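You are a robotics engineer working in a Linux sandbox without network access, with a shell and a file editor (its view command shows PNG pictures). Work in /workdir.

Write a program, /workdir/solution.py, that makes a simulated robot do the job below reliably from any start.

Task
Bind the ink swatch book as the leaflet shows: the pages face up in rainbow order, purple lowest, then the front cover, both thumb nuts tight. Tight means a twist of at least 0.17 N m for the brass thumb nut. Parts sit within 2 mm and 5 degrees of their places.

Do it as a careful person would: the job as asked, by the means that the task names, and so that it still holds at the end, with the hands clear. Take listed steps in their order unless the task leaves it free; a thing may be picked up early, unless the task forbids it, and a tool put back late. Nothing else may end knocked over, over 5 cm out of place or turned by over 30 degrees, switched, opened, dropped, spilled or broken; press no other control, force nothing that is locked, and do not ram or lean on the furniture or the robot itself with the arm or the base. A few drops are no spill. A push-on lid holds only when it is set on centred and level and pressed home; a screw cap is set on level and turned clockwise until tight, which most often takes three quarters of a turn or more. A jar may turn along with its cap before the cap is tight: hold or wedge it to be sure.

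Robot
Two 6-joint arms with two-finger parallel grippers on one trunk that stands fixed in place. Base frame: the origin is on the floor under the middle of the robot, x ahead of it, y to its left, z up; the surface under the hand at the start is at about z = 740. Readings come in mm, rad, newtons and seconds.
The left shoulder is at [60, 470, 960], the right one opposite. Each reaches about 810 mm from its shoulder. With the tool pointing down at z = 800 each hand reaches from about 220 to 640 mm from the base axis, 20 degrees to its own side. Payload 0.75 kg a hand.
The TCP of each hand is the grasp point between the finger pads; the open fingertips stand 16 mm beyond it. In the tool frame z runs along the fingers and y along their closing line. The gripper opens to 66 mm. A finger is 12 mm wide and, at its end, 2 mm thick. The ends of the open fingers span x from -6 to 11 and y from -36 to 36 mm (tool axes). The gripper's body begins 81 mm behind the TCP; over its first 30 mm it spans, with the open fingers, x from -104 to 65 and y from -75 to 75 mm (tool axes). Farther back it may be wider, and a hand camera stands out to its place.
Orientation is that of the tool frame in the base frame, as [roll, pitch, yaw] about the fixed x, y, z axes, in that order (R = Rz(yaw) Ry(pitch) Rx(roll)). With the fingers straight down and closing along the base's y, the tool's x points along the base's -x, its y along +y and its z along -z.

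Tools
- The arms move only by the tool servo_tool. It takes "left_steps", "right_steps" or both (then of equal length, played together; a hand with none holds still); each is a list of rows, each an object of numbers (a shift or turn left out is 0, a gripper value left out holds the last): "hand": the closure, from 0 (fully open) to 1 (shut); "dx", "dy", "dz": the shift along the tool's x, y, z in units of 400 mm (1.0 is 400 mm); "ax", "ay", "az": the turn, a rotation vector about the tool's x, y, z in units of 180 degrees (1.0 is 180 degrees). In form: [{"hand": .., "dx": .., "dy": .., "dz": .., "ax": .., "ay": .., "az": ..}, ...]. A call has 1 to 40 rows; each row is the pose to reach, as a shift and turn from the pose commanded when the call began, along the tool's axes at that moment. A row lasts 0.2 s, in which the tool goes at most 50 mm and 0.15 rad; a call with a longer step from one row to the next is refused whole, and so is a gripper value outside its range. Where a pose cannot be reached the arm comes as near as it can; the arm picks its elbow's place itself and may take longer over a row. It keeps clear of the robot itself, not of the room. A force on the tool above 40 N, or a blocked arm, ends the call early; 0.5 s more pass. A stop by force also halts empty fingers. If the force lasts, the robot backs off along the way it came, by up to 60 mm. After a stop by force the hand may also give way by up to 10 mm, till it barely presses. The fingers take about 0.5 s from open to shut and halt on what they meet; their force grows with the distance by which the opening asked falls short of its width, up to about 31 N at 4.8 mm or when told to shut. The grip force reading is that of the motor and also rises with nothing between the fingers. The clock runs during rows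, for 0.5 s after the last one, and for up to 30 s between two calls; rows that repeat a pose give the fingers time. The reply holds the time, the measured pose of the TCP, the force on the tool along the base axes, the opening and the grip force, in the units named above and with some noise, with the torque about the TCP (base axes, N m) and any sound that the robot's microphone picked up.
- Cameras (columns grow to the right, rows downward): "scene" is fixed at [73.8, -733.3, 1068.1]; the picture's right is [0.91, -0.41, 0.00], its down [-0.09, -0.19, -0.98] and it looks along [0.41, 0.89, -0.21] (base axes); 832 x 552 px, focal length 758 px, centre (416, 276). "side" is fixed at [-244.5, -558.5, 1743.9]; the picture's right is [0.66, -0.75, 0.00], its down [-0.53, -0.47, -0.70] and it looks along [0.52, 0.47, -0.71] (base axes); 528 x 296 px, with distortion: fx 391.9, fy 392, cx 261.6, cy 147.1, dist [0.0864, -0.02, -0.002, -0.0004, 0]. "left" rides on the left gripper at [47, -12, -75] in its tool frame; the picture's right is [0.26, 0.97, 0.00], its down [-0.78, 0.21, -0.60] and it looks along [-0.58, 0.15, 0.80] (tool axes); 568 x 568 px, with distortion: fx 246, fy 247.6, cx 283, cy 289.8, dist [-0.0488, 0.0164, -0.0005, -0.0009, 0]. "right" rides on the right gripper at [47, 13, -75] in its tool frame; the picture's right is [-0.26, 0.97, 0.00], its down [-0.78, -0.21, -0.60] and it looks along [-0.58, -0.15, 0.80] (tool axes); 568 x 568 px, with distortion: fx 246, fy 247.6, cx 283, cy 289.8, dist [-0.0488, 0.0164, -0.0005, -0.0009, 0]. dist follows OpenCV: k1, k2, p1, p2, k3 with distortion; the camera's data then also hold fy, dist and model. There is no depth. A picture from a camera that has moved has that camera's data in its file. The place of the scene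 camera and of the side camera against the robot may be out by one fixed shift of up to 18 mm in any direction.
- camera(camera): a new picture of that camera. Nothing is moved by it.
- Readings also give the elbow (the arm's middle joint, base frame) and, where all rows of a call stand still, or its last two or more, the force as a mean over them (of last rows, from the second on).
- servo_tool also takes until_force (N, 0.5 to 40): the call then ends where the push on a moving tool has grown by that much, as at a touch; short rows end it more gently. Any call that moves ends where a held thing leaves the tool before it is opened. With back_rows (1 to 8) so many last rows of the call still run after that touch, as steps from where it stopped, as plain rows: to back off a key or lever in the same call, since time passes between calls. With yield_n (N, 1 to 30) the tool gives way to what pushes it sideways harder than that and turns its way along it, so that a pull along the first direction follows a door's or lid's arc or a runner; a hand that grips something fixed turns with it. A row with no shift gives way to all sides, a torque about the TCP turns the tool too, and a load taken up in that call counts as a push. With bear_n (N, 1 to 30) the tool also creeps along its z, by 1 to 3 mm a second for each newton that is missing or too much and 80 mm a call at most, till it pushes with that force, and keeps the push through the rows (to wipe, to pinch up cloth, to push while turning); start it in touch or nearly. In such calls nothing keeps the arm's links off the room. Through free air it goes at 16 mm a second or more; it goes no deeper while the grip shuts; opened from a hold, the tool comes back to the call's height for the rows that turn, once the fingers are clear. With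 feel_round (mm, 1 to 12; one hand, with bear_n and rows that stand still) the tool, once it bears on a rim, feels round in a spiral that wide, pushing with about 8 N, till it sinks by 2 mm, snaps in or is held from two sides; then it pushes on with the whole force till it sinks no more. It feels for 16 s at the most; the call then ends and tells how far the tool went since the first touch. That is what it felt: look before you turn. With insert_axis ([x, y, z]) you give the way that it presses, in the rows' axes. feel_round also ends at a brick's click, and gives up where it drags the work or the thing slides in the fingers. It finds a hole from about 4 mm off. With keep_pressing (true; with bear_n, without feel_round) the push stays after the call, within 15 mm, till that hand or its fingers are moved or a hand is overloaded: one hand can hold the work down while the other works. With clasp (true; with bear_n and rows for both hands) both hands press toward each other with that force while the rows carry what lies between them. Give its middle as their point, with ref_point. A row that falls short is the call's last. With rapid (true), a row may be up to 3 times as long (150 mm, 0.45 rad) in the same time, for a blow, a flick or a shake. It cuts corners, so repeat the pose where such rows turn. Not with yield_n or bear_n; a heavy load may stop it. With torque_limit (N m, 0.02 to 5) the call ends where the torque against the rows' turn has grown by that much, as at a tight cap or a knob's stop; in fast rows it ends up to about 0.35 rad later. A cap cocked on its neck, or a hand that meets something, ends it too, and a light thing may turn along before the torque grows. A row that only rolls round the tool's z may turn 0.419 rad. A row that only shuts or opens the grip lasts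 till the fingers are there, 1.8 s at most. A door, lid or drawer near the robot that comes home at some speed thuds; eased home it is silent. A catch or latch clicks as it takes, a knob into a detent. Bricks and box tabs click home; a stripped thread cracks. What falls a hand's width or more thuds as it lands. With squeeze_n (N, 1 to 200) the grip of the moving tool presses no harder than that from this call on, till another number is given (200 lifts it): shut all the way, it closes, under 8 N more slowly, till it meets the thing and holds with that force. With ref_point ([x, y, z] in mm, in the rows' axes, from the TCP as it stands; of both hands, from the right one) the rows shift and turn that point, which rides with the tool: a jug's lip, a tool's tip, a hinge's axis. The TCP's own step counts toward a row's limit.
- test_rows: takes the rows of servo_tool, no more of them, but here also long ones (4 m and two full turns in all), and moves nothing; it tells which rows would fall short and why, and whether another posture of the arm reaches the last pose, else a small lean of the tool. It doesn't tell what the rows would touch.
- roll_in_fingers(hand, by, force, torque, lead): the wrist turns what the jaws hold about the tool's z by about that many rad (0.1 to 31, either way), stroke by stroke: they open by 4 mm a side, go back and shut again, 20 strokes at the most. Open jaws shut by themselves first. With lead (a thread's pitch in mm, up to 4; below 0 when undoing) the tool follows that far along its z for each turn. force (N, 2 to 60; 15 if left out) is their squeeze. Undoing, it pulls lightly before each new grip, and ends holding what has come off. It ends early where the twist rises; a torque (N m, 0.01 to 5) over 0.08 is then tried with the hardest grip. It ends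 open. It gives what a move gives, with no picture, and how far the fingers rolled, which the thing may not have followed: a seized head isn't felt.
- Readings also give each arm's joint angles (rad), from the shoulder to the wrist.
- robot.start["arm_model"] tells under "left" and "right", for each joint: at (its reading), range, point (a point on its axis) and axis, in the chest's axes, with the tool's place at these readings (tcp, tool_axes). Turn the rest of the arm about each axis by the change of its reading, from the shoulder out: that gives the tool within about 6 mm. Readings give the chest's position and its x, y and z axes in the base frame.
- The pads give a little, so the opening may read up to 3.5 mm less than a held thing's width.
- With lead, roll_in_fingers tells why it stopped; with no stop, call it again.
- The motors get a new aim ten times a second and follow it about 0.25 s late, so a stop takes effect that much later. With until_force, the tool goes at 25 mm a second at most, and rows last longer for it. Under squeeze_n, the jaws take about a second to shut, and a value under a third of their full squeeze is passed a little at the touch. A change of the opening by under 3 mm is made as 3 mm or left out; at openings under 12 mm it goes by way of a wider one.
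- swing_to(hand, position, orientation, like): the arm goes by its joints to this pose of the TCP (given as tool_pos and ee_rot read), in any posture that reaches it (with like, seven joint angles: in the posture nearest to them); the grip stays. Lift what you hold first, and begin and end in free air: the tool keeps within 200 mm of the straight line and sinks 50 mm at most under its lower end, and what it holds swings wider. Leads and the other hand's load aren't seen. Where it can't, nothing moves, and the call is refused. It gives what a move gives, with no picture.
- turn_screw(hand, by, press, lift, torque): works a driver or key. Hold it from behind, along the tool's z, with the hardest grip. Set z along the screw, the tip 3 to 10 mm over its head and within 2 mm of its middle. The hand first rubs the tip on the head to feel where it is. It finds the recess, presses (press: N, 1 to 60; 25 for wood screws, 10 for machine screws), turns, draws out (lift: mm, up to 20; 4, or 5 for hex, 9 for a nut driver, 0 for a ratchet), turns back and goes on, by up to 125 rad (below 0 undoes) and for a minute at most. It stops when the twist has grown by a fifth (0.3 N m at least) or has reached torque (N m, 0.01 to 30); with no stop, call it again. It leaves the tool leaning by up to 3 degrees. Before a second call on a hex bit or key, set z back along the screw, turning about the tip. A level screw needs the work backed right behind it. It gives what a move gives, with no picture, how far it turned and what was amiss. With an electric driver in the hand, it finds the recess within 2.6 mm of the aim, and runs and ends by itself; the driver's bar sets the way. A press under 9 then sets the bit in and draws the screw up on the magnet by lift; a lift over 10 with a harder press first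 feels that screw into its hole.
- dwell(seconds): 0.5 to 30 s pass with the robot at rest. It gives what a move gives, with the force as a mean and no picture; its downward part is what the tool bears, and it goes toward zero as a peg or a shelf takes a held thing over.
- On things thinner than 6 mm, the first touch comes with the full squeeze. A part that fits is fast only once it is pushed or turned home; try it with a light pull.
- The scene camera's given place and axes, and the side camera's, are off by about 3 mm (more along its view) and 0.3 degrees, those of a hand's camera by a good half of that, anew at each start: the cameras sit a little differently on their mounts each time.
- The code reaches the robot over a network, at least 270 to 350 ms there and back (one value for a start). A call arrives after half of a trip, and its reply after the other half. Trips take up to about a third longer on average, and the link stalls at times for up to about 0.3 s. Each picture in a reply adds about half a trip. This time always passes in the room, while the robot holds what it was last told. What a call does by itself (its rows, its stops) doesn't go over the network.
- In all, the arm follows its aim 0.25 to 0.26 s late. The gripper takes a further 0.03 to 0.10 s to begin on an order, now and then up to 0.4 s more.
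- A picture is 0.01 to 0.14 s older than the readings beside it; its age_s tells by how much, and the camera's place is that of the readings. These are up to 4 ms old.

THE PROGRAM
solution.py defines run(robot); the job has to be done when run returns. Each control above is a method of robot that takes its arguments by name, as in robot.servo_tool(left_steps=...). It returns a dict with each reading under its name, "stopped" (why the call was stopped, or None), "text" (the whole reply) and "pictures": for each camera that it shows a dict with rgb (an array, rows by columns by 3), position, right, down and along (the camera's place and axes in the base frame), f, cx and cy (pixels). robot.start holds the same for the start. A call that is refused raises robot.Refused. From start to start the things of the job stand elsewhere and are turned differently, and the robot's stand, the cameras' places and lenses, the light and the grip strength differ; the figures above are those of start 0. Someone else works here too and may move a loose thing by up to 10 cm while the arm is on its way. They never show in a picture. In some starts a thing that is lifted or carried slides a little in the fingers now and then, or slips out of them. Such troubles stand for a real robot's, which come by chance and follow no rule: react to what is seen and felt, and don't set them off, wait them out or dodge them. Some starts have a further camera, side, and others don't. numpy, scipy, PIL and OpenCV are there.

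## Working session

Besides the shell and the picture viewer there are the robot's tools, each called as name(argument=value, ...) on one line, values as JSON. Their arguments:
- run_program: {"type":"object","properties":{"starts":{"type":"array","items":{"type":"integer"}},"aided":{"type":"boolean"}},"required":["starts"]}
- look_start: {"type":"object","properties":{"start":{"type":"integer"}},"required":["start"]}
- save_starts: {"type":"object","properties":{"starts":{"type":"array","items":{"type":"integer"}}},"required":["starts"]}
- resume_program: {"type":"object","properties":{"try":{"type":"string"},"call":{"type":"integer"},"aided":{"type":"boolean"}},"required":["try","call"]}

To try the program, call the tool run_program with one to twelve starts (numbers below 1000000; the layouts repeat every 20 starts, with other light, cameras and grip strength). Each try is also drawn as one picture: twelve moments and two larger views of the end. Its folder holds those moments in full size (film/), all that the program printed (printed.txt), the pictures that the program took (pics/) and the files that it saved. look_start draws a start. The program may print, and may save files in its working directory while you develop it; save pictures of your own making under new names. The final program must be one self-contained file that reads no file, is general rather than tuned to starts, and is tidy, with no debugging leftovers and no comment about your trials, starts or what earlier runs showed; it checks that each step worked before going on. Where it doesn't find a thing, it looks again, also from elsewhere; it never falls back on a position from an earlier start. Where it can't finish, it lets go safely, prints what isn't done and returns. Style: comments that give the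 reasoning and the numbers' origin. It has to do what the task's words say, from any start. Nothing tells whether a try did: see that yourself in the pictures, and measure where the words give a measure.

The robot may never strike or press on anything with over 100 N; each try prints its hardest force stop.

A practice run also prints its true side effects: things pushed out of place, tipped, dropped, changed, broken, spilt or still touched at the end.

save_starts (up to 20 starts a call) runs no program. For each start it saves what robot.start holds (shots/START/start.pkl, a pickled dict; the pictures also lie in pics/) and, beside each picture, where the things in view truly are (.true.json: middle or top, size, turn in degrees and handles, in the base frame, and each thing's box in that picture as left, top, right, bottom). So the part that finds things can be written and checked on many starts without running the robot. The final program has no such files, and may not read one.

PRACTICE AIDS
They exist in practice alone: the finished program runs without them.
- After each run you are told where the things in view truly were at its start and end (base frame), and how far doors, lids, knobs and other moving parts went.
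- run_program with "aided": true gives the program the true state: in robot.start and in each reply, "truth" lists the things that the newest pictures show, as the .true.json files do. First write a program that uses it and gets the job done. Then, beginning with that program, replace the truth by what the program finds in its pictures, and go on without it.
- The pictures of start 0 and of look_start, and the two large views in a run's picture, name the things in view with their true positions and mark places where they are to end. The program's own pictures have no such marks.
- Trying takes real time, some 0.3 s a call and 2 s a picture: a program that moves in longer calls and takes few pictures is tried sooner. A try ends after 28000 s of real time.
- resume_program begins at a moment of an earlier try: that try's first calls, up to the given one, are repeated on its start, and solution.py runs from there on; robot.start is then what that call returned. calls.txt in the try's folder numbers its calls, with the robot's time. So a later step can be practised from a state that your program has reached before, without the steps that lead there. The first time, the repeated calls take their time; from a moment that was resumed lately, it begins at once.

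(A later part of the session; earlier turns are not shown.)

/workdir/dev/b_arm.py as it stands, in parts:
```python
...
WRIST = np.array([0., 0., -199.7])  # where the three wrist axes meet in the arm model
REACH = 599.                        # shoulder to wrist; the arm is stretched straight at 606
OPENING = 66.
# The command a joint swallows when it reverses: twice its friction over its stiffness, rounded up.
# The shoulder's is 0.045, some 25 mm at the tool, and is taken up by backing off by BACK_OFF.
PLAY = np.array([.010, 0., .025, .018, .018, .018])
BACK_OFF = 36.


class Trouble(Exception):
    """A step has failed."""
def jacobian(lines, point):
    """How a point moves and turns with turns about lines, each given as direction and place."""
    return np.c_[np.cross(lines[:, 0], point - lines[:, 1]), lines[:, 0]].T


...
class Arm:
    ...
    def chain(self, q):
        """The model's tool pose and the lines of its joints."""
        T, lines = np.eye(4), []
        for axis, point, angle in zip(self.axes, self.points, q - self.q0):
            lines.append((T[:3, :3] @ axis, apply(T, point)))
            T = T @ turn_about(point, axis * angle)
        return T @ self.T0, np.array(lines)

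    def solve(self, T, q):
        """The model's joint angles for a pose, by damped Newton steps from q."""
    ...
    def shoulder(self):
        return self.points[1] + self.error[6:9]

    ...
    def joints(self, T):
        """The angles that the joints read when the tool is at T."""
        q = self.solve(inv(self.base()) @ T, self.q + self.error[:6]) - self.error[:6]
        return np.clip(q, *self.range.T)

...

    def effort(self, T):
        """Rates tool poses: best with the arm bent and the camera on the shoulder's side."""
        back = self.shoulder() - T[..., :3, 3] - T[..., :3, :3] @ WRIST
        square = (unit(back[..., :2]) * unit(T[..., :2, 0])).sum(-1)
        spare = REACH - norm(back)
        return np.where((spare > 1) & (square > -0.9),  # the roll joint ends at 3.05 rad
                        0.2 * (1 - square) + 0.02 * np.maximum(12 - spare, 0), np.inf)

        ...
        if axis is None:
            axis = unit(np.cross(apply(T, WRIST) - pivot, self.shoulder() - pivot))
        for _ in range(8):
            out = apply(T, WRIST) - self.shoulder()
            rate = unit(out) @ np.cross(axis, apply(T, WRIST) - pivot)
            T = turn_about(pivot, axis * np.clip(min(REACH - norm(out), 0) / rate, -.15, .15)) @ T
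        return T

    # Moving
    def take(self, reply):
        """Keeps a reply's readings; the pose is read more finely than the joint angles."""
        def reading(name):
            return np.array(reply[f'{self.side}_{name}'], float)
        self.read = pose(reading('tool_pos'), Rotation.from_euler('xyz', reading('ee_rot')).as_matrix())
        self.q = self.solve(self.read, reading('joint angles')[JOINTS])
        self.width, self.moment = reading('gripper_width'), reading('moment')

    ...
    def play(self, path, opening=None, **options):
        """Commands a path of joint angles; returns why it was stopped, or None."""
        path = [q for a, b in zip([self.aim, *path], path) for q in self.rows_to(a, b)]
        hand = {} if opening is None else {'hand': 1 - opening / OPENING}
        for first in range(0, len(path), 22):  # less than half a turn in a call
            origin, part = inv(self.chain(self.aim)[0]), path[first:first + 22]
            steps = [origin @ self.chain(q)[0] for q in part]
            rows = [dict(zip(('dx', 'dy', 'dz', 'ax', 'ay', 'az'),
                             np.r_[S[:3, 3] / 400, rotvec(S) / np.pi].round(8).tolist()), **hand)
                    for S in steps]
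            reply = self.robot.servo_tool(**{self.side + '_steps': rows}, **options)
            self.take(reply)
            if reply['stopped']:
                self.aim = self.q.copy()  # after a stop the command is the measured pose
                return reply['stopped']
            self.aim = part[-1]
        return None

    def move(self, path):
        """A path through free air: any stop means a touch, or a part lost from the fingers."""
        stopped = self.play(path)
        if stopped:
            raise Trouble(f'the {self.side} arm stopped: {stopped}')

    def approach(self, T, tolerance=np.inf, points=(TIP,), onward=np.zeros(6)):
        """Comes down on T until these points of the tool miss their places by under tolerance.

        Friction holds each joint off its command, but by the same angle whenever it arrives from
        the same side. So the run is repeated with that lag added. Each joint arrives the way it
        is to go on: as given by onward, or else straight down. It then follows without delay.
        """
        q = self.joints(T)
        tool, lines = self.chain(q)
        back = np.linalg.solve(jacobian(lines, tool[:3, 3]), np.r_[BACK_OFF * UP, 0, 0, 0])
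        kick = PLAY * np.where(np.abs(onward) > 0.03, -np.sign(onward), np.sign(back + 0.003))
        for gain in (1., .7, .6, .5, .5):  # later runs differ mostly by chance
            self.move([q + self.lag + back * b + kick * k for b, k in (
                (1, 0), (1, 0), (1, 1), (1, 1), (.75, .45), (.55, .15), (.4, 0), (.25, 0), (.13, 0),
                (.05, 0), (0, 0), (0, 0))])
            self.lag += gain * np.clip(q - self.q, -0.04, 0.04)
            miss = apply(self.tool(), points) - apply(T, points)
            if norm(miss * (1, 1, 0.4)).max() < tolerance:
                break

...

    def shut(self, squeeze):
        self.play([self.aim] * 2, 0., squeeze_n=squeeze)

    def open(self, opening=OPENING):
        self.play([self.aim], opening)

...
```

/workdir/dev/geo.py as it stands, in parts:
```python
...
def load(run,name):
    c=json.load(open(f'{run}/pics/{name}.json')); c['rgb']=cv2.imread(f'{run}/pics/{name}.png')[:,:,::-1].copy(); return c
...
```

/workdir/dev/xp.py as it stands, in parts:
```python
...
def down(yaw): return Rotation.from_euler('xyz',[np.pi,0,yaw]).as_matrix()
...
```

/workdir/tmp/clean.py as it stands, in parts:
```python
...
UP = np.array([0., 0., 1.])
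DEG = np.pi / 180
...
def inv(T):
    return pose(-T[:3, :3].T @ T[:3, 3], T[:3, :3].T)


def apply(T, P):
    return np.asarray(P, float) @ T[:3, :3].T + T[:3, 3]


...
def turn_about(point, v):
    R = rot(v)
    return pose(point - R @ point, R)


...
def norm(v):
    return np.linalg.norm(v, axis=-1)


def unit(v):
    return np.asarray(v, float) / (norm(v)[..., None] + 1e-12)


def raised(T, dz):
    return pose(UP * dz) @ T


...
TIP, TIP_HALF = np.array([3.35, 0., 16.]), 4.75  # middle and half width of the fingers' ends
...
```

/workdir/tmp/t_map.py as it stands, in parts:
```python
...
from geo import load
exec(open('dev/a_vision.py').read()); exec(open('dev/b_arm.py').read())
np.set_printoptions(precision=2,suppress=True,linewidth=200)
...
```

View /workdir/start0/pics/000_left.png

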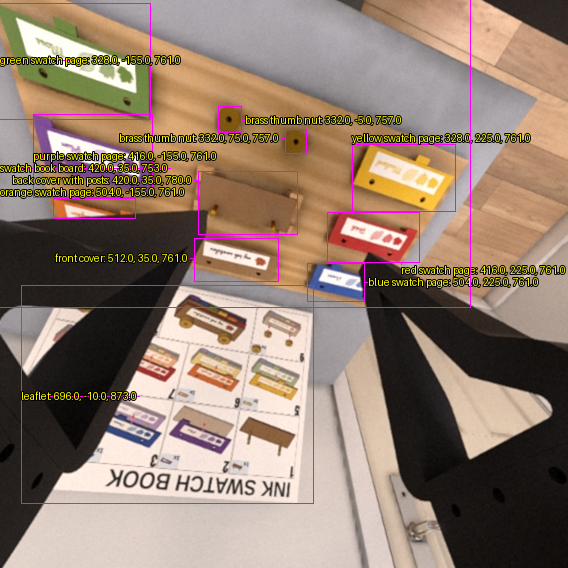

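```bash
cd /workdir && cut -c1-260 runs/008_start1/dbg.txt | sed -n 1,75p
```

```text
[   0.0]     saw green(0.93,[-0.   0.   0.1]) purple(0.94,[ 0. -0. -0.]) blue(0.96,[-0.1 -0.1  0.2]) cover(0.95,[-0.1 -0.   0.2]) red(0.94,[-0.2 -0.1  0.5]) yellow(0.96,[-0.1 -0.1  0.4]) | marks 6
[   0.0]     saw green(0.97,[ 0.2  0.  -0.1]) purple(0.95,[ 0.1 -0.1  0.3]) orange(1.00,[-0.  0.  0.]) | marks 7
[   7.8]    #4 picture left
[   7.8]     saw cover(0.89,[-0.   0.1  0. ]) book(0.74,[ 0. -0.  0.]) | marks 8
[   7.8] BIND purple [424.11 -57.68 769.29] yaw -0.9 tilt [0. 0.] book [423.31 134.13 769.26] yaw 0.0 tilt [0. 0.]
[   7.8]   plan left [ 1. 12. 15.  0.] relay False
[  11.7]    #7 picture left
[  11.7]     saw orange(0.88,[ 2.6 -3.3 -3.5]) book(0.75,[ 0.1 -0.  -0. ]) | marks 9
[  16.6]    #10 picture left
[  16.6]     saw red(0.98,[-0.1 -0.1  0.2]) cover(0.97,[0.1 0.  0. ]) book(0.74,[ 0.1 -0.1 -0.4]) | marks 9
[  24.9]   approach left [423.95 -43.82 801.55] x 1 miss [ 1.6  -2.78  6.38 -0.05 -0.59 -0.06] lag [ -3.2   -5.74  32.82   9.78 -19.04  -7.21] #12 F [1.1, -0.8, 0.8] M [0.14, 0.04, 0.0] w 66.0 g 0.0
[  26.2]    #14 picture left
[  26.2]     saw purple(0.96,[0. 0. 0.]) | marks 9
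[  36.6]   approach left [423.   -41.98 782.84] x 3 miss [-0.39  0.66  0.09 -0.    0.19  0.11] lag [ -2.02  -0.29  18.89   8.01 -15.61  -7.39] #17 F [-2.2, 2.3, 1.7] M [0.08, 0.07, -0.03] w 66.0 g 0.0
[  38.0]   lower 4.1 went [ 0.53 -0.52 -3.2  -0.17 -0.05 -0.02] #18 F [0.5, -0.6, 0.9] M [0.12, 0.03, -0.05] w 66.0 g 0.0
[  40.5]   shut went [-0.11  0.94 -3.76  0.11  0.28  0.08] #19 F [1.3, -2.3, 6.9] M [0.11, 0.12, -0.04] w 47.2 g 9.8
[  43.6]    #22 picture left
[  43.6]     saw  | marks 9
[  43.6]   held [422.68 -52.78 812.21] yaw -1.5 tilt [0.98 0.93] slip [ 0.14 -0.99  2.76 -0.4  -0.24 -0.27]
[  50.3]   approach left [423.73 149.35 824.42] x 1 miss [-1.2  -0.37  2.01 -0.48 -0.3  -0.02] lag [-2.69  9.54  7.36  0.62 -5.57 -1.05] #24 F [0.5, -0.8, 1.0] M [0.04, 0.12, -0.03] w 47.2 g 9.8
[  51.6]    #26 picture left
[  51.6]     saw orange(1.00,[-0.9  1.3  1. ]) | marks 9
[  51.6]   held [422.25 135.22 816.65] yaw -1.3 tilt [-0.43 -0.39] slip [-0.    0.03 -0.11  0.05 -0.07 -0.  ]
[  55.8]   approach left [423.76 149.25 816.48] x 1 miss [ 0.28 -0.02  0.01  0.17  0.02 -0.05] lag [-3.19  8.01 10.83  4.39 -9.16 -3.86] #27 F [0.7, -0.1, 1.8] M [0.03, 0.09, -0.02] w 47.2 g 9.9
[  57.6]   lower 9.6 went [-0.13 -0.42 -9.07 -0.15  0.04 -0.1 ] #28 F [0.6, 0.3, 1.2] M [0.04, 0.05, -0.05] w 47.2 g 10.0
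[  59.0]    #30 picture left
[  59.0]     saw orange(0.95,[-0.6  1.   0.6]) | marks 9
[  59.0]   held [423.56 135.23 797.71] yaw -1.5 tilt [0.15 0.29] slip [-0.    0.03  0.04  0.03  0.22 -0.03]
[  62.1]   lower 19.0 went [  0.23  -0.11 -18.9   -0.3    0.3   -0.02] #31 F [0.3, -0.6, 1.7] M [0.09, 0.1, -0.05] w 47.2 g 9.9
[  63.3]   open went [ 0.37  0.17 -0.8  -0.03 -0.33  0.24] #32 F [0.9, -0.3, 0.3] M [0.01, 0.11, 0.01] w 66.0 g 0.0
[  66.5]    #35 picture left
[  66.5]     saw purple(0.92,[0.  0.  0.1]) orange(0.99,[ 0.9 -2.1 -1.1]) cover(0.98,[-1.9  0.8  2.3]) | marks 10
[  66.5] BIND purple [425.7  134.4  772.22] yaw -1.5 tilt [0. 0.] book [424.91 134.5  768.93] yaw -1.5 tilt [0. 0.]
[  66.5] BIND blue [517.37 321.38 766.93] yaw -1.3 tilt [0. 0.] book [424.91 134.5  768.93] yaw -1.5 tilt [0. 0.]
[  66.5]   plan left [1. 0. 0. 0.] relay False
[  72.9]   approach left [517.29 318.03 799.43] x 1 miss [-1.32 -2.28 -0.94 -0.44  0.03 -0.12] lag [-5.48  8.82  5.52 -4.52 -2.82  0.91] #37 F [0.2, -0.9, 1.1] M [0.02, 0.06, -0.03] w 66.0 g 0.2
[  74.2]    #39 picture left
[  74.2]     saw cover(0.79,[-0.4  0.4 -1. ]) blue(0.96,[ 0. -0.  0.]) | marks 10
[  78.2]   approach left [513.54 321.86 781.9 ] x 1 miss [-0.45  0.11 -0.8  -0.18  0.21  0.33] lag [-3.81  7.08  5.62 -9.63 -3.78 -0.26] #40 F [-0.3, 0.3, 1.2] M [0.04, 0.08, -0.02] w 66.0 g 0.0
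[  79.7]   lower 3.2 went [ 0.2   0.04 -3.49 -0.02  0.01 -0.03] #41 F [0.5, 0.2, 1.5] M [0.04, 0.11, -0.04] w 66.0 g 0.0
[  82.1]   shut went [ 0.28  0.78 -0.4  -0.1  -0.09 -0.3 ] #42 F [0.7, -0.3, 3.4] M [-0.09, 0.03, 0.01] w 47.2 g 9.4
[  85.2]    #45 picture left
[  85.2]     saw cover(0.90,[ 0.1 -0.4 -1.2]) red(0.96,[0.3 0.1 0.7]) | marks 10
[  85.2]   held [513.18 323.88 824.48] yaw -0.5 tilt [-0.4   0.89] slip [ 0.23 -1.02  0.56  0.01  0.09 -0.06]
[  91.9]   approach left [423.05 133.19 827.16] x 1 miss [ 2.11  1.25  1.18  0.27 -0.5   0.01] lag [-2.87  8.74  6.89  1.05 -3.54 -4.36] #47 F [0.3, 0.2, 0.9] M [0.06, 0.06, 0.02] w 47.2 g 9.6
[  93.2]    #49 picture left
[  93.2]     saw orange(1.00,[-0.  -0.7  0.3]) | marks 10
[  93.2]   held [425.37 136.99 818.03] yaw -0.5 tilt [ 0.28 -0.76] slip [-0.02  0.02 -0.13 -0.   -0.31  0.  ]
[  97.1]   approach left [423.19 133.11 818.96] x 1 miss [ 0.02 -0.23  0.4  -0.06  0.02 -0.14] lag [-2.74  9.16  7.61 -0.15 -4.2  -1.29] #50 F [0.0, -0.8, 1.3] M [0.04, 0.07, -0.05] w 47.2 g 9.1
[  99.0]   lower 9.9 went [ 0.14 -0.24 -9.96 -0.04 -0.08 -0.1 ] #51 F [0.7, -0.7, 1.4] M [0.04, 0.06, 0.02] w 47.2 g 9.1
[ 100.3]    #53 picture left
[ 100.3]     saw orange(1.00,[-0.2  0.4  0.7]) | marks 10
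[ 100.3]   held [423.41 135.16 798.87] yaw -0.7 tilt [-0.06  0.21] slip [ 0.01  0.01  0.03  0.04  0.15 -0.01]
[ 104.1]   lower 19.6 went [ -0.32   1.03 -18.87   0.27   0.23   0.02] #54 F [-1.0, 0.8, 4.5] M [0.05, 0.0, 0.02] w 47.2 g 10.3
[ 105.3]   open went [ 0.38 -0.45 -0.27 -0.06 -0.17 -0.12] #55 F [-0.2, 0.4, 1.2] M [0.06, 0.11, 0.01] w 66.0 g 0.0
[ 108.5]    #58 picture left
[ 108.5]     saw blue(0.94,[0. 0. 0.]) orange(0.99,[ 0.5 -1.4 -0.4]) | marks 11
[ 108.5] BIND blue [424.81 135.48 776.56] yaw -0.4 tilt [0. 0.] book [423.5  135.39 769.62] yaw -0.5 tilt [0. 0.]
[ 108.5] BIND green [335.04 -53.67 767.1 ] yaw -0.7 tilt [0. 0.] book [423.5  135.39 769.62] yaw -0.5 tilt [0. 0.]
[ 108.5]   plan left [ 1. 12.  0.  0.] relay False
[ 115.0]   approach left [335.15 -45.02 799.6 ] x 1 miss [ 1.84  1.18 -2.34  0.61 -0.02  0.3 ] lag [ -0.85  -4.65  27.03   5.28 -19.07  -5.68] #60 F [-0.4, 1.1, 0.2] M [0.08, 0.09, 0.01] w 66.0 g 0.1
[ 116.3]    #62 picture left
[ 116.3]     saw green(0.93,[-0. -0. -0.]) | marks 11
[ 120.2]   approach left [334.51 -45.68 782.19] x 1 miss [-0.53 -0.66  0.32 -0.2   0.01  0.15] lag [ -1.57  -2.55  23.93   3.45 -15.07  -8.62] #63 F [-0.2, 0.9, 1.0] M [0.08, 0.05, 0.0] w 66.0 g 0.0
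[ 121.6]   lower 4.3 went [ 0.21  0.1  -4.4   0.01  0.01 -0.15] #64 F [-0.1, -1.4, 0.8] M [0.04, 0.06, -0.01] w 66.0 g 0.1
[ 124.1]   shut went [ 0.55  1.2  -4.38  0.17  0.01 -0.03] #65 F [-1.8, 2.1, 0.3] M [-0.11, -0.04, -0.03] w 47.2 g 9.6
[ 127.2]    #68 picture left
[ 127.2]     saw  | marks 11
[ 127.2]   held [334.64 -52.92 818.39] yaw -0.6 tilt [0.98 0.69] slip [ 0.21 -0.68  4.27 -0.4   0.14 -0.09]
[ 133.8]   approach left [423.36 144.57 823.99] x 1 miss [-1.7  -0.1   1.69 -0.31 -0.26 -0.45] lag [-3.64  8.08 10.75  2.32 -5.53 -2.33] #70 F [0.7, -0.2, 1.2] M [0.05, 0.07, -0.03] w 47.2 g 9.8
[ 135.1]    #72 picture left
[ 135.1]     saw orange(1.00,[ 0.2 -0.4  0.1]) | marks 11
[ 135.1]   held [421.61 135.39 819.01] yaw -0.9 tilt [-0.32  0.16] slip [ 0.01  0.06  0.06 -0.01  0.41 -0.02]
[ 152.0]   approach left [423.3  144.5  815.44] x 5 miss [ 0.79 -0.18 -0.17  0.03  0.22 -0.01] lag [-1.52  7.1   9.8  -2.29 -4.65  1.39] #77 F [0.7, -0.2, 0.5] M [0.09, 0.07, -0.02] w 47.2 g 9.4
[ 154.0]   lower 9.3 went [-0.64  0.21 -8.9  -0.04  0.04 -0.09] #78 F [0.8, -0.6, 1.4] M [0.07, 0.07, -0.01] w 47.2 g 10.2
```

```bash
cd /workdir && grep -n FASTEN runs/008_start1/dbg.txt | head; awk '/FASTEN/{f=1} f' runs/008_start1/dbg.txt | cut -c1-230 | head -120
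```

```text
188:[ 392.4] FASTEN [14. 40.  0.] [442.37 178.62 804.93]
213:[ 444.3] FASTEN [14. 40.  0.] [442.4  178.63 804.89]
280:[ 756.8] FASTEN [ 14. -40.   0.] [442.75  98.63 804.89]
305:[ 802.7] FASTEN [ 14. -40.   0.] [442.75  98.63 804.89]
341:[ 971.8] FASTEN [ 14. -40.   0.] [442.75  98.63 804.89]
424:[1124.8] FASTEN [ 14. -40.   0.] [442.82  98.7  804.75]
441:[1151.9] FASTEN [ 14. -40.   0.] [442.78  98.71 804.71]
530:[1313.7] FASTEN [ 14. -40.   0.] [442.77  98.79 804.46]
613:[1464.1] FASTEN [ 14. -40.   0.] [442.69  98.88 804.04]
696:[1614.5] FASTEN [ 14. -40.   0.] [442.49  98.96 803.7 ]
[ 392.4] FASTEN [14. 40.  0.] [442.37 178.62 804.93]
[ 397.5]    #202 picture left
[ 397.5]   nut_on None
[ 401.3]    #205 picture left
[ 401.3]     saw cover(0.88,[-0.3  0.2  0.6]) | marks 16
[ 401.3]   nuts [array([341.04,  98.94, 769.31]), array([340.97, 178.59, 770.52])]
[ 407.4]   approach left [341.32 178.23 801.52] x 1 miss [-0.26  0.64  0.71  0.11 -0.23  0.12] lag [-1.75 10.77  9.28  0.38 -7.43 -2.28] #207 F [0.3, -0.1, 1.8] M [0.11, 0.03, -0.01] w 66.0 g 0.0
[ 408.8]    #209 picture left
[ 408.8]     saw  | marks 16
[ 412.6]   approach left [341.39 177.71 778.82] x 1 miss [ 0.45 -0.14  0.22  0.06 -0.17 -0.1 ] lag [-2.61 10.95 10.02  4.53 -7.03 -4.41] #210 F [0.9, 0.2, 2.0] M [0.06, 0.07, 0.02] w 66.0 g 0.1
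[ 414.1]   lower 4.2 went [-0.37 -0.1  -4.2  -0.11 -0.05 -0.11] #211 F [-0.2, -1.7, 1.7] M [0.07, 0.08, -0.05] w 66.0 g 0.1
[ 418.3]   shut went [-0.95  0.4  -1.39 -0.16  0.33  0.17] #212 F [0.0, -1.0, 6.4] M [0.08, 0.03, 0.0] w 24.4 g 9.2
[ 421.7]    #215 picture left
[ 421.7]     saw  | marks 16
[ 421.7]   held [342.72 175.88 836.86] yaw 133.8 tilt [-0.27  0.03] slip [-0.11  0.02  2.97  0.06 -0.77  0.  ]
[ 427.6]   approach left [442.68 178.44 833.93] x 1 miss [-1.4  -0.36 -1.7   0.13  0.2  -0.13] lag [-4.89  8.43  8.18  4.18 -6.73 -4.26] #217 F [0.7, -0.5, 0.2] M [0.04, 0.09, 0.0] w 24.4 g 10.2
[ 429.0]    #219 picture left
[ 429.0]     saw  | marks 16
[ 429.0]   held [440.87 178.23 827.52] yaw 142.7 tilt [0.6  0.48] slip [-0.14  0.23 -0.26 -0.2  -0.39 -0.  ]
[ 439.3]   approach left [442.69 178.74 825.69] x 3 miss [ 0.03  0.23 -0.07 -0.16  0.04  0.13] lag [-2.73 10.55  3.42 -2.8  -2.27  0.72] #222 F [0.3, -0.1, 0.4] M [0.05, 0.06, 0.0] w 24.4 g 9.8
[ 441.1]   lower 9.4 went [ 0.57 -0.17 -8.43 -0.13  0.1   0.03] #223 F [-0.1, 0.3, 6.7] M [0.1, 0.08, 0.02] w 24.4 g 9.8
[ 442.5]    #225 picture left
[ 442.5]     saw  | marks 16
[ 442.5]   held [443.2  178.61 812.56] yaw 143.0 tilt [0.22 1.03] slip [-0.19 -0.08 -0.23  0.13 -1.   -0.  ]
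[ 444.3]   open went [-0.33 -0.38 -0.75 -0.13  0.11 -0.12] #226 F [0.3, -0.5, 2.2] M [0.1, 0.06, -0.02] w 40.4 g 0.1
[ 444.3] FASTEN [14. 40.  0.] [442.4  178.63 804.89]
[ 447.7]    #229 picture left
[ 447.7]   nut_on 6.171823285684468
[ 455.3]   approach left [442.8  178.32 829.89] x 1 miss [ 0.77 -0.22  0.89  0.17 -0.28 -0.06] lag [-4.36 11.02  5.97  3.35 -3.18 -2.77] #231 F [1.9, 0.0, 1.5] M [0.05, 0.07, -0.04] w 40.4 g 0.1
[ 471.6]   approach left [442.8  178.32 814.89] x 5 miss [ 0.14  0.66 -0.47  0.    0.33  0.28] lag [-2.65  9.31  6.   -0.73 -5.71 -3.47] #236 F [0.0, -0.5, 1.3] M [0.07, 0.07, 0.03] w 40.4 g 0.1
[ 474.1]   shut went [-0.23 -0.3  -0.73 -0.13  0.02 -0.41] #237 F [-1.9, 1.8, 1.1] M [0.0, -0.1, 0.0] w 23.6 g 9.4
[ 480.4]   stroke None [443.45 179.97 812.85] q-aim [-1.77 -4.54 -6.89  3.28  6.24  5.37] #239 F [1.4, -0.8, 5.4] M [0.07, 0.04, 0.02] w 22.8 g 9.9
[ 481.6]   open went [-0.37 -0.53 -0.28  0.11 -0.05 -0.28] #240 F [1.4, 0.4, 0.8] M [0.03, 0.04, -0.03] w 39.6 g 0.0
[ 488.1]   approach left [442.8  178.32 814.89] x 1 miss [-0.41 -0.15  0.79 -0.21 -0.14 -0.23] lag [-2.76 13.76  0.78 -2.53 -0.84  1.45] #242 F [0.2, 0.1, 1.5] M [0.07, 0.08, 0.0] w 39.6 g 0.1
[ 490.5]   shut went [-0.5   0.37 -1.78  0.01  0.34 -0.13] #243 F [0.0, 1.1, 3.0] M [0.05, 0.04, 0.05] w 24.0 g 10.3
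[ 496.8]   stroke None [443.28 180.07 813.17] q-aim [-0.95 -9.06 -2.75  3.17  4.33  6.27] #245 F [-0.5, 0.2, 2.7] M [0.05, 0.02, 0.05] w 23.6 g 9.8
[ 498.1]   open went [ 0.01  0.18 -0.38  0.04 -0.06 -0.35] #246 F [-0.8, 1.6, 0.5] M [0.01, 0.08, 0.04] w 39.6 g 0.1
[ 507.8]   approach left [442.8  178.32 814.89] x 2 miss [ 0.39 -0.01  0.26 -0.23  0.01  0.17] lag [-3.62 10.42  7.06 -1.07 -5.16 -2.26] #249 F [1.5, -0.8, 1.4] M [0.06, 0.06, -0.04] w 39.6 g 0.1
[ 510.2]   shut went [-0.13  0.12 -1.95 -0.12  0.14 -0.13] #250 F [0.6, -0.1, 7.1] M [0.06, 0.1, 0.02] w 24.4 g 10.1
[ 516.4]   stroke None [443.32 179.51 812.48] q-aim [ 0.21 -7.03 -3.91  3.48 -1.36  8.98] #252 F [1.7, -1.9, 4.6] M [0.05, -0.01, -0.02] w 24.4 g 9.6
[ 517.7]   open went [-0.53 -0.16 -0.16 -0.16  0.14 -0.52] #253 F [-1.5, 1.7, 0.9] M [-0.03, -0.11, 0.02] w 40.4 g 0.0
[ 533.9]   approach left [442.8  178.32 814.89] x 4 miss [ 0.13 -0.37 -0.08 -0.05 -0.14 -0.23] lag [-4.11 12.13  3.61  0.76 -0.84 -1.3 ] #258 F [0.2, -0.3, 1.4] M [0.07, 0.06, -0.04] w 40.4 g 0.1
[ 536.5]   shut went [-0.82  0.57 -2.59 -0.07  0.34 -0.14] #259 F [-0.4, 0.2, 4.0] M [0.01, 0.04, 0.02] w 22.8 g 9.7
[ 542.8]   stroke None [442.93 180.1  811.81] q-aim [-0.87 -6.06 -2.81  4.65 -0.11  4.84] #261 F [0.7, -0.9, 2.5] M [0.06, 0.01, 0.03] w 22.8 g 9.9
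[ 544.0]   open went [ 0.1   0.29 -0.09 -0.01 -0.03 -0.29] #262 F [0.6, 0.9, 0.4] M [0.01, 0.01, -0.02] w 39.6 g 0.1
[ 550.5]   approach left [442.8  178.32 814.89] x 1 miss [ 0.05  0.45 -0.76  0.05  0.29  0.17] lag [-2.32  8.77  6.9  -2.01 -5.42 -1.  ] #264 F [-0.2, -0.2, 1.4] M [0.09, 0.07, 0.02] w 39.6 g 0.1
[ 552.9]   shut went [ 0.16  0.01 -1.64 -0.2   0.05 -0.02] #265 F [0.4, -0.2, 3.9] M [0.03, -0.07, 0.04] w 24.0 g 9.9
[ 559.2]   stroke None [443.04 179.04 811.44] q-aim [-0.14 -1.11 -7.73  4.98  2.51  8.36] #267 F [0.9, -0.4, 2.9] M [0.04, -0.01, -0.03] w 24.0 g 9.5
[ 560.5]   open went [ 0.03  0.38 -0.17  0.12 -0.04 -0.34] #268 F [0.1, 1.0, 0.2] M [-0.04, -0.08, 0.06] w 40.0 g 0.1
[ 570.2]   approach left [442.8  178.32 814.89] x 2 miss [-0.52 -0.26  0.33  0.18 -0.06 -0.17] lag [-3.93  8.52  9.68 -1.73 -8.74 -0.84] #271 F [0.8, -0.3, 1.9] M [0.05, 0.05, -0.01] w 40.0 g 0.0
[ 572.6]   shut went [-0.11  0.88 -2.1  -0.04 -0.02 -0.09] #272 F [0.8, -1.7, 5.4] M [0.04, 0.09, -0.04] w 24.0 g 9.5
[ 578.9]   stroke None [442.63 179.63 812.36] q-aim [ 1.1  -5.48 -5.4   4.38  3.56  5.96] #274 F [0.9, -0.9, 3.1] M [0.05, 0.02, 0.05] w 24.0 g 9.9
[ 580.2]   open went [ 0.    0.3  -0.2   0.02  0.02 -0.29] #275 F [-0.3, -0.2, 0.3] M [0.0, 0.09, 0.02] w 40.0 g 0.0
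[ 586.7]   approach left [442.8  178.32 814.89] x 1 miss [-0.11  0.55  0.1  -0.22 -0.14 -0.07] lag [-2.46 12.35  2.87 -3.71 -1.56  2.95] #277 F [0.8, -0.5, 1.3] M [0.07, 0.09, 0.01] w 40.0 g 0.0
[ 589.1]   shut went [ 0.1   0.78 -2.07  0.    0.33 -0.02] #278 F [0.2, -0.5, 3.0] M [0.01, 0.06, 0.0] w 22.8 g 9.7
[ 595.3]   stroke None [442.65 179.25 812.23] q-aim [ 0.04 -6.97 -2.51  6.87  0.45  7.44] #280 F [0.2, 0.8, 3.1] M [0.02, -0.05, 0.05] w 22.8 g 10.1
[ 596.6]   open went [ 0.13  0.3  -0.18  0.15  0.01 -0.28] #281 F [-0.3, -0.1, 0.8] M [0.0, -0.01, 0.03] w 39.6 g 0.0
[ 609.5]   approach left [442.8  178.32 814.89] x 3 miss [ 0.26 -0.37  0.35  0.09 -0.15  0.06] lag [-3.16  9.55  6.27  0.35 -5.73 -0.68] #285 F [0.2, -0.8, 0.8] M [0.08, 0.08, 0.0] w 39.6 g 0.1
[ 611.9]   shut went [-0.16  0.26 -1.89 -0.25  0.25  0.09] #286 F [0.8, -0.9, 6.3] M [0.01, 0.1, 0.0] w 24.0 g 9.9
[ 618.2]   stroke None [443.02 179.37 812.82] q-aim [-0.65 -5.13 -6.35  4.79  5.02  7.74] #288 F [-0.1, -0.7, 3.2] M [0.07, 0.05, -0.02] w 24.0 g 9.9
[ 619.4]   open went [ 0.01  0.31 -0.2   0.03  0.02 -0.46] #289 F [0.4, 0.1, 1.1] M [0.03, 0.06, 0.0] w 40.0 g 0.0
[ 635.7]   approach left [442.8  178.32 814.89] x 4 miss [-0.24  0.18 -1.21  0.09  0.1  -0.01] lag [-2.76  6.91  8.17 -2.58 -8.8  -0.45] #294 F [-0.6, 0.2, 0.7] M [0.05, 0.05, -0.03] w 40.0 g 0.0
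[ 638.1]   shut went [-0.21  0.7  -2.12 -0.04  0.06 -0.14] #295 F [-0.2, 0.1, 1.7] M [-0.04, -0.02, 0.02] w 24.0 g 10.1
[ 644.4]   stroke None [442.55 179.64 811.14] q-aim [-0.04 -0.63 -5.21  5.47  3.96  2.32] #297 F [0.6, 1.1, 0.2] M [0.04, -0.08, 0.05] w 24.0 g 9.9
[ 645.6]   open went [ 0.49 -0.12  0.12 -0.05 -0.09 -0.11] #298 F [0.5, -0.4, 1.4] M [0.06, 0.07, -0.04] w 40.0 g 0.1
[ 658.6]   approach left [442.8  178.32 814.89] x 3 miss [-0.53  0.24  0.24  0.14 -0.1  -0.12] lag [-2.91  9.33  7.43  0.13 -4.42  0.04] #302 F [0.0, -1.0, 1.1] M [0.05, 0.07, -0.05] w 40.0 g 0.1
[ 661.0]   shut went [-0.17  0.36 -1.49 -0.29  0.2   0.15] #303 F [0.6, -0.2, 5.7] M [0.03, 0.16, 0.02] w 22.8 g 9.8
[ 667.3]   stroke None [442.73 180.14 813.06] q-aim [-0.92 -8.25 -2.2   2.5   0.16  6.18] #305 F [-2.0, 1.9, 0.4] M [0.01, -0.07, 0.0] w 22.8 g 10.4
[ 668.5]   open went [-1.29 -0.05 -1.07  0.05  0.28 -0.53] #306 F [-2.7, 1.0, 0.6] M [-0.04, -0.07, -0.02] w 39.6 g 0.1
[ 675.0]   approach left [442.8  178.32 814.89] x 1 miss [-0.4  -0.08  0.23 -0.15  0.17  0.17] lag [-1.89 10.09  6.88 -4.43 -5.4   0.46] #308 F [0.3, -1.4, 1.1] M [0.04, 0.06, -0.02] w 39.6 g 0.1
[ 677.3]   shut went [-0.7   0.42 -2.54 -0.01  0.17 -0.03] #309 F [0.9, -1.7, 4.6] M [0.03, 0.07, 0.02] w 24.0 g 9.5
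[ 683.6]   stroke None [443.1  180.3  811.92] q-aim [-0.72 -5.01 -4.73  1.68  2.66  9.8 ] #311 F [2.4, -1.1, 3.9] M [0.07, 0.01, 0.0] w 24.0 g 9.6
[ 684.8]   open went [-1.09  0.25 -0.06  0.04  0.24 -0.63] #312 F [-2.9, 2.3, 0.5] M [-0.01, -0.09, -0.02] w 39.6 g 0.1
[ 691.3]   approach left [442.8  178.32 814.89] x 1 miss [-0.26  0.06  0.61  0.02 -0.06 -0.11] lag [-2.5  12.23  5.28 -3.3  -5.31  1.28] #314 F [0.5, -0.8, 1.4] M [0.05, 0.09, -0.02] w 39.6 g 0.0
[ 693.7]   shut went [ 0.39  0.42 -2.03 -0.05  0.12  0.15] #315 F [-1.3, 1.4, 6.3] M [0.03, 0.01, -0.02] w 24.0 g 10.0
[ 700.0]   stroke None [442.93 179.13 812.96] q-aim [ 0.13 -8.82 -4.05  5.89  2.58  6.56] #317 F [-2.2, 1.1, 1.7] M [-0.04, -0.07, 0.02] w 24.0 g 10.3
[ 701.3]   open went [-0.17  0.28 -0.67  0.11 -0.04 -0.29] #318 F [0.6, 0.5, 0.8] M [0.06, 0.08, 0.03] w 40.0 g 0.1
[ 707.7]   approach left [442.8  178.32 814.89] x 1 miss [ 0.05 -0.14 -0.59  0.06 -0.02 -0.06] lag [-3.11 10.66  5.94 -2.14 -4.67  1.21] #320 F [0.8, -0.9, 1.5] M [0.07, 0.07, 0.0] w 40.0 g 0.0
[ 710.2]   shut went [-0.12  0.21 -1.73 -0.1   0.08  0.21] #321 F [-1.2, 0.5, 4.0] M [0.07, -0.06, 0.02] w 22.8 g 10.1
[ 716.4]   stroke None [442.94 179.65 812.05] q-aim [-0.28 -5.47 -4.47  5.18  1.75  8.19] #323 F [0.8, -0.4, 1.4] M [0.02, -0.07, 0.06] w 22.8 g 9.6
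[ 717.6]   open went [ 0.13  0.38 -0.17  0.12 -0.04 -0.28] #324 F [-0.8, -0.1, 0.7] M [-0.05, 0.0, 0.03] w 39.6 g 0.1
[ 724.1]   approach left [442.8  178.32 814.89] x 1 miss [ 0.42 -0.12  0.09 -0.08  0.    0.28] lag [-2.3  10.11  7.29 -3.48 -4.64 -2.28] #326 F [1.0, 0.5, 1.1] M [0.08, 0.06, -0.03] w 39.6 g 0.1
[ 726.4]   shut went [-0.58  1.01 -2.11  0.11  0.13 -0.03] #327 F [1.6, -0.9, 4.1] M [-0.02, 0.11, 0.02] w 24.0 g 9.8
[ 734.9]   stroke None [449.83 191.63 811.98] q-aim [-23.32  -4.53  -5.72 -11.72   9.01   8.3 ] #329 F [3.7, 6.8, 5.4] M [0.08, 0.1, 0.07] w 9.2 g 12.3
[ 736.1]   open went [ -6.65 -10.93   0.05  -0.78  -0.    -1.22] #330 F [-0.9, 0.3, 1.0] M [-0.01, -0.04, 0.02] w 40.0 g 0.1
[ 745.8]   approach left [442.8  178.32 814.89] x 2 miss [ 0.03 -0.42 -0.42 -0.03  0.05  0.05] lag [-3.16 10.76  5.41 -1.29 -2.93 -3.04] #333 F [0.7, -0.4, 1.5] M [0.08, 0.05, -0.03] w 40.0 g 0.1
[ 748.2]   shut went [-1.19  0.59 -2.41  0.04  0.46 -0.14] #334 F [-0.2, -0.7, 4.6] M [0.04, 0.05, -0.01] w 24.4 g 9.6
[ 752.2]    #335 servo_tool stopped in row 11 (left hand): the torque grew by the amount asked; the commanded pose is now the measured one ['stopped in row 11 (left hand): the torque grew by the amount asked; the commanded pose is
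[ 752.2]   stroke stopped in row 11 (left hand): the torque grew by the amount asked; the commanded pose is now the measured one [441.37 181.57 811.98] q-aim [0. 0. 0. 0. 0. 0.] #335 F [-3.5, 2.1, -1.0] M [0.01, -0.06, -0.06] w 22
[ 753.6]   open went [-0.4  -0.04 -0.47  0.02 -0.13  0.66] #336 F [-1.6, 1.2, -0.4] M [-0.02, -0.11, -0.01] w 40.4 g 0.1
[ 756.8]    #339 picture left
[ 756.8]   nut_on 0.15074812178238517
[ 756.8] FASTEN [ 14. -40.   0.] [442.75  98.63 804.89]
[ 760.7]    #342 picture left
[ 760.7]   nut_on None
[ 764.6]    #345 picture left
[ 764.6]     saw  | marks 16
[ 764.6]   nuts [array([340.99,  98.21, 768.82])]
[ 770.3]   approach left [341.3   97.81 799.82] x 1 miss [ 4.31 -0.6   1.05  0.28 -0.91  0.61] lag [ -3.27   7.33  16.07  17.9   -4.56 -24.89] #347 F [1.1, -0.4, 0.7] M [0.09, 0.01, 0.01] w 40.4 g 0.1
[ 771.6]    #349 picture left
[ 771.6]     saw  | marks 16
[ 775.5]   approach left [341.44  97.61 779.39] x 1 miss [-0.25  0.6   0.82 -0.1  -0.11 -0.1 ] lag [ -3.08  12.03  10.31  18.4   -0.88 -23.28] #350 F [-0.5, -0.4, 1.4] M [0.1, 0.03, 0.01] w 40.4 g 0.1
[ 777.0]   lower 4.8 went [-0.14  0.25 -5.31 -0.02  0.03 -0.05] #351 F [1.0, -1.0, 1.6] M [0.1, 0.04, -0.02] w 40.4 g 0.1
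[ 779.4]   shut went [-0.01  0.52 -1.19 -0.05  0.38  0.01] #352 F [0.0, 1.0, 6.2] M [0.03, -0.04, -0.04] w 24.0 g 10.1
[ 782.8]    #355 picture left
[ 782.8]     saw  | marks 16
[ 782.8]   held [345.18  96.62 832.81] yaw 127.7 tilt [0.65 0.03] slip [-0.92  0.08  2.48  0.09 -0.77 -0.  ]
[ 788.7]   approach left [442.46  99.01 834.41] x 1 miss [-1.22 -0.59 -0.99 -0.54  0.56 -0.25] lag [ -0.31  11.98   6.78   3.6    2.04 -10.87] #357 F [0.7, -0.4, 1.4] M [0.06, 0.06, -0.01] w 24.0 g 10.2
[ 790.0]    #359 picture left
[ 790.0]     saw  | marks 16
[ 790.0]   held [441.2   98.46 829.1 ] yaw 135.8 tilt [-0.09  1.35] slip [ 0.31 -0.04  0.61  0.22 -0.77  0.  ]
[ 797.2]   approach left [442.6   98.79 825.3 ] x 2 miss [ 0.1   0.13 -0.01  0.12  0.11 -0.02] lag [ -1.17   8.52  12.9    9.3   -5.02 -17.  ] #361 F [0.5, -0.6, 0.5] M [0.08, 0.01, -0.01] w 24.0 g 9.9
[ 799.6]   lower 9.5 went [-0.48  0.58 -7.83  0.03  0.15 -0.19] #362 F [-3.7, 3.1, 5.2] M [-0.02, -0.03, -0.03] w 24.0 g 9.3
[ 800.9]    #364 picture left
[ 800.9]     saw  | marks 16
[ 800.9]   held [442.56  99.06 813.54] yaw 135.7 tilt [0.62 1.07] slip [-0.21  0.04 -0.    0.17 -1.    0.  ]
[ 802.7]   open went [-0.07  0.01 -2.22  0.13  0.15  0.35] #365 F [-0.9, 0.4, 1.8] M [0.04, 0.0, -0.04] w 39.6 g 0.0
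[ 802.7] FASTEN [ 14. -40.   0.] [442.75  98.63 804.89]
[ 805.9]    #368 picture left
[ 805.9]   nut_on 6.404172715559639
```

```bash
cd /workdir && cp -r dev tmp/dev_before_ctx3 && python3 - <<'EOF'
import re
p='dev/b_arm.py'; s=open(p).read()
s=s.replace('''REACH = 599.                        # shoulder to wrist; the arm is stretched straight at 606
OPENING = 66.
# The command a joint swallows when it reverses: twice its friction over its stiffness, rounded up.
# The shoulder's is 0.045, some 25 mm at the tool, and is taken up by backing off by BACK_OFF.
PLAY = np.array([.010, 0., .025, .018, .018, .018])
BACK_OFF = 36.
''','''STRETCH, REACH = 606., 596.         # shoulder to wrist: with a straight elbow, and as far as is steady
LOWEST = 10.7 * DEG                 # the upper arm's least slope: its joint's stop, and 2 degrees spare
OPENING = 66.
# The command a joint swallows when it reverses: twice its friction over its stiffness.
PLAY = np.array([.007, .034, .017, .012, .014, .014])
BACK_OFF = 15.  # the run-up of an approach
''')
a=s.index('    def effort(self, T):'); b=s.index('    # Moving')
s=s[:a]+'''    def spare(self, T):
        """How much farther from the shoulder the wrist could be than it is at these tool poses."""
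        out = T[..., :3, 3] + T[..., :3, :3] @ WRIST - self.shoulder()
        bend = LOWEST - self.error[1] - np.arcsin(unit(out)[..., 2])
        return np.minimum(REACH, STRETCH * np.cos(np.maximum(bend, 0))) - norm(out)

    def effort(self, T):
        """Rates tool poses: best with the arm bent and the camera on the shoulder's side."""
        back = self.shoulder() - T[..., :3, 3] - T[..., :3, :3] @ WRIST
        square = (unit(back[..., :2]) * unit(T[..., :2, 0])).sum(-1)
        spare = self.spare(T)
        return np.where((spare > 1) & (square > -0.9),  # the roll joint ends at 3.05 rad
                        0.2 * (1 - square) + np.maximum(1 - spare / 18, 0) ** 2, np.inf)

    def leaned(self, T, pivot, axis=None, spare=0.):
        """T, turned about a pivot just far enough toward the shoulder to come within reach."""
        if axis is None:
            axis = unit(np.cross(apply(T, WRIST) - pivot, self.shoulder() - pivot))
        for _ in range(8):
            rate = unit(apply(T, WRIST) - self.shoulder()) @ np.cross(axis, apply(T, WRIST) - pivot)
            T = turn_about(pivot, axis * np.clip(min(self.spare(T) - spare, 0) / rate, -.15, .15)) @ T
        return T

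'''+s[b:]
a=s.index('        for first in range(0, len(path), 22):'); b=s.index('            steps = [origin')
s=s[:a]+'''        while path:
            count = np.sum(np.cumsum(np.abs(np.diff([self.aim, *path[:40]], axis=0)).sum(1)) < 3)
            origin, part, path = inv(self.chain(self.aim)[0]), path[:count], path[count:]
'''+s[b:]
a=s.index('    def approach(self, T'); b=s.index('    def shut(self')
s=s[:a]+'''    def ascent(self, level):
        """A path straight up to a level, if that is higher. It first takes up the joints' play."""
        high = raised(self.tool(), level - self.tool()[2, 3])
        if level < self.tool()[2, 3] + 3:
            return []
        step = self.joints(self.leaned(high, high[:3, 3])) - self.q
        start = self.q + self.lag + PLAY * np.sign(step) * (np.abs(step) > 0.004)
        return [start + step * f for f in (0, .1, .3, .6, 1, 1)]

    def approach(self, T, tolerance=np.inf, points=(TIP,), onward=np.zeros(6)):
        """Comes down on T until these points of the tool miss their places by under tolerance.

        Friction holds each joint off its command, but by the same angle whenever it arrives from
        the same side. So the run is repeated with that lag added. Each joint arrives the way it
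        is to go on: as given by onward, or else straight down. It then follows without delay.
        """
        q = self.joints(T)
        tool, lines = self.chain(q)
        back = np.linalg.solve(jacobian(lines, tool[:3, 3]), np.r_[BACK_OFF * UP, 0, 0, 0])
        free = (np.abs(back) < 0.004) & (np.abs(onward) > 0.004)
        kick = 1.4 * PLAY * np.where(free, -np.sign(onward), np.sign(back + 0.002))
        for _ in range(5):
            self.move(self.ascent(T[2, 3] + BACK_OFF) + [q + self.lag + back * b + kick * k for b, k in (
                (1, 1), (1, 1), (1, .5), (1, .1), (.6, 0), (.3, 0), (.12, 0), (0, 0), (0, 0))])
            miss = norm((apply(self.tool(), points) - apply(T, points)) * (1, 1, 0.4)).max()
            self.lag += np.clip(q - self.q, -0.04, 0.04) * (1 if miss > 1.5 else 0.5)  # less is half chance
            if miss < tolerance:
                return
        if miss > tolerance + 2:
            raise Trouble(f'the {self.side} arm stays {miss:.1f} mm off its aim')

    def lower(self, depth):
        """Goes on straight down after an approach, and once more if friction holds it short."""
        level = self.tool()[2, 3] - depth
        for _ in range(2):
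            step = self.joints(raised(self.tool(), -depth)) - self.q
            self.move([self.aim + step * f for f in (*np.linspace(0, 1, int(abs(depth) / 3) + 2)[1:], 1)])
            depth = self.tool()[2, 3] - level
            if depth < 1.5:
                break

'''+s[b:]
open(p,'w').write(s)
EOF
cat tmp/t_map.py | head -40; ls tmp/cols.pkl; python3 -c "
import pickle;c=pickle.load(open('/workdir/tmp/cols.pkl','rb'));print(type(c),len(c)); print(list(c.items())[0] if isinstance(c,dict) else c[0])" | cut -c1-400; cat tmp/t1.py
```

```text
import sys,time,pickle,glob; sys.path.insert(0,'dev')
from geo import load
exec(open('dev/a_vision.py').read()); exec(open('dev/b_arm.py').read())
np.set_printoptions(precision=2,suppress=True,linewidth=200)
LAY=dict(purple=(0,-190),blue=(88,190),green=(-88,-190),yellow=(-88,190),orange=(88,-190),red=(0,190),cover=(92,0))
from truthfit import BOOK
for s in range(20):
    class Rb: start=pickle.load(open(f'shots/{s}/start.pkl','rb'))
    t0=time.time(); arms=[Arm(Rb,h) for h in('left','right')]; m=Map(arms); n=[]
    for a in arms:
        f=find_pages(a.first,a.camera(),750); m.add(a,f); n.append(len(f))
    e=np.array([m.mark(m.index[k])[:3,3]-np.r_[np.add(BOOK[s],LAY[k]),763] for k in m.index])
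    print(s,n,len(m.index),len(m.marks),e.mean(0),e.std(0),np.degrees(arms[0].error[:6]),np.degrees(arms[1].error[:6]),(arms[0].fitted_mount[:3,3]),round(time.time()-t0,1))
tmp/cols.pkl
<class 'dict'> 7
('purple', [array([0.47753853, 0.28792623, 0.582661  ], dtype=float32), array([0.44467345, 0.28592944, 0.5803569 ], dtype=float32), array([0.43662235, 0.28760576, 0.5856024 ], dtype=float32), array([0.44777194, 0.29400757, 0.58692324], dtype=float32), array([0.49838972, 0.3291673 , 0.61977154], dtype=float32), array([0.43950444, 0.2806649 , 0.56752616], dtype=float32), array([0.469018  , 0.3009211
exec(open('tmp/off.py').read())
run='009_start1'; arm,st=arm_of(run,85)
H=inv(page_grip(1,-12,0,0))
ims=[]
for c in (99,105,135,149):
    pic=at(run,c,arm); E=page_edges('yellow')
    f=Fit(pic,inv(arm.mount())@H,E,(12,8,5,3,2,2))
    margin = pic.colours(f.T, MARGIN); e=np.log((np.median(margin, 0) + 1) / label_white(pic, f.T) / list(TINT.values())); e=norm(e-.5*e.mean(1,keepdims=True))
    print(c,f.share,f.seen,page_name(pic,f),e,gap(inv(H)@arm.mount()@f.T,np.eye(4)))
    ims.append(draw(pic,[(f.T,E,f.matched)])[:720,300:900])
cv2.imwrite('tmp/a.png',np.hstack(ims[:3]))
```

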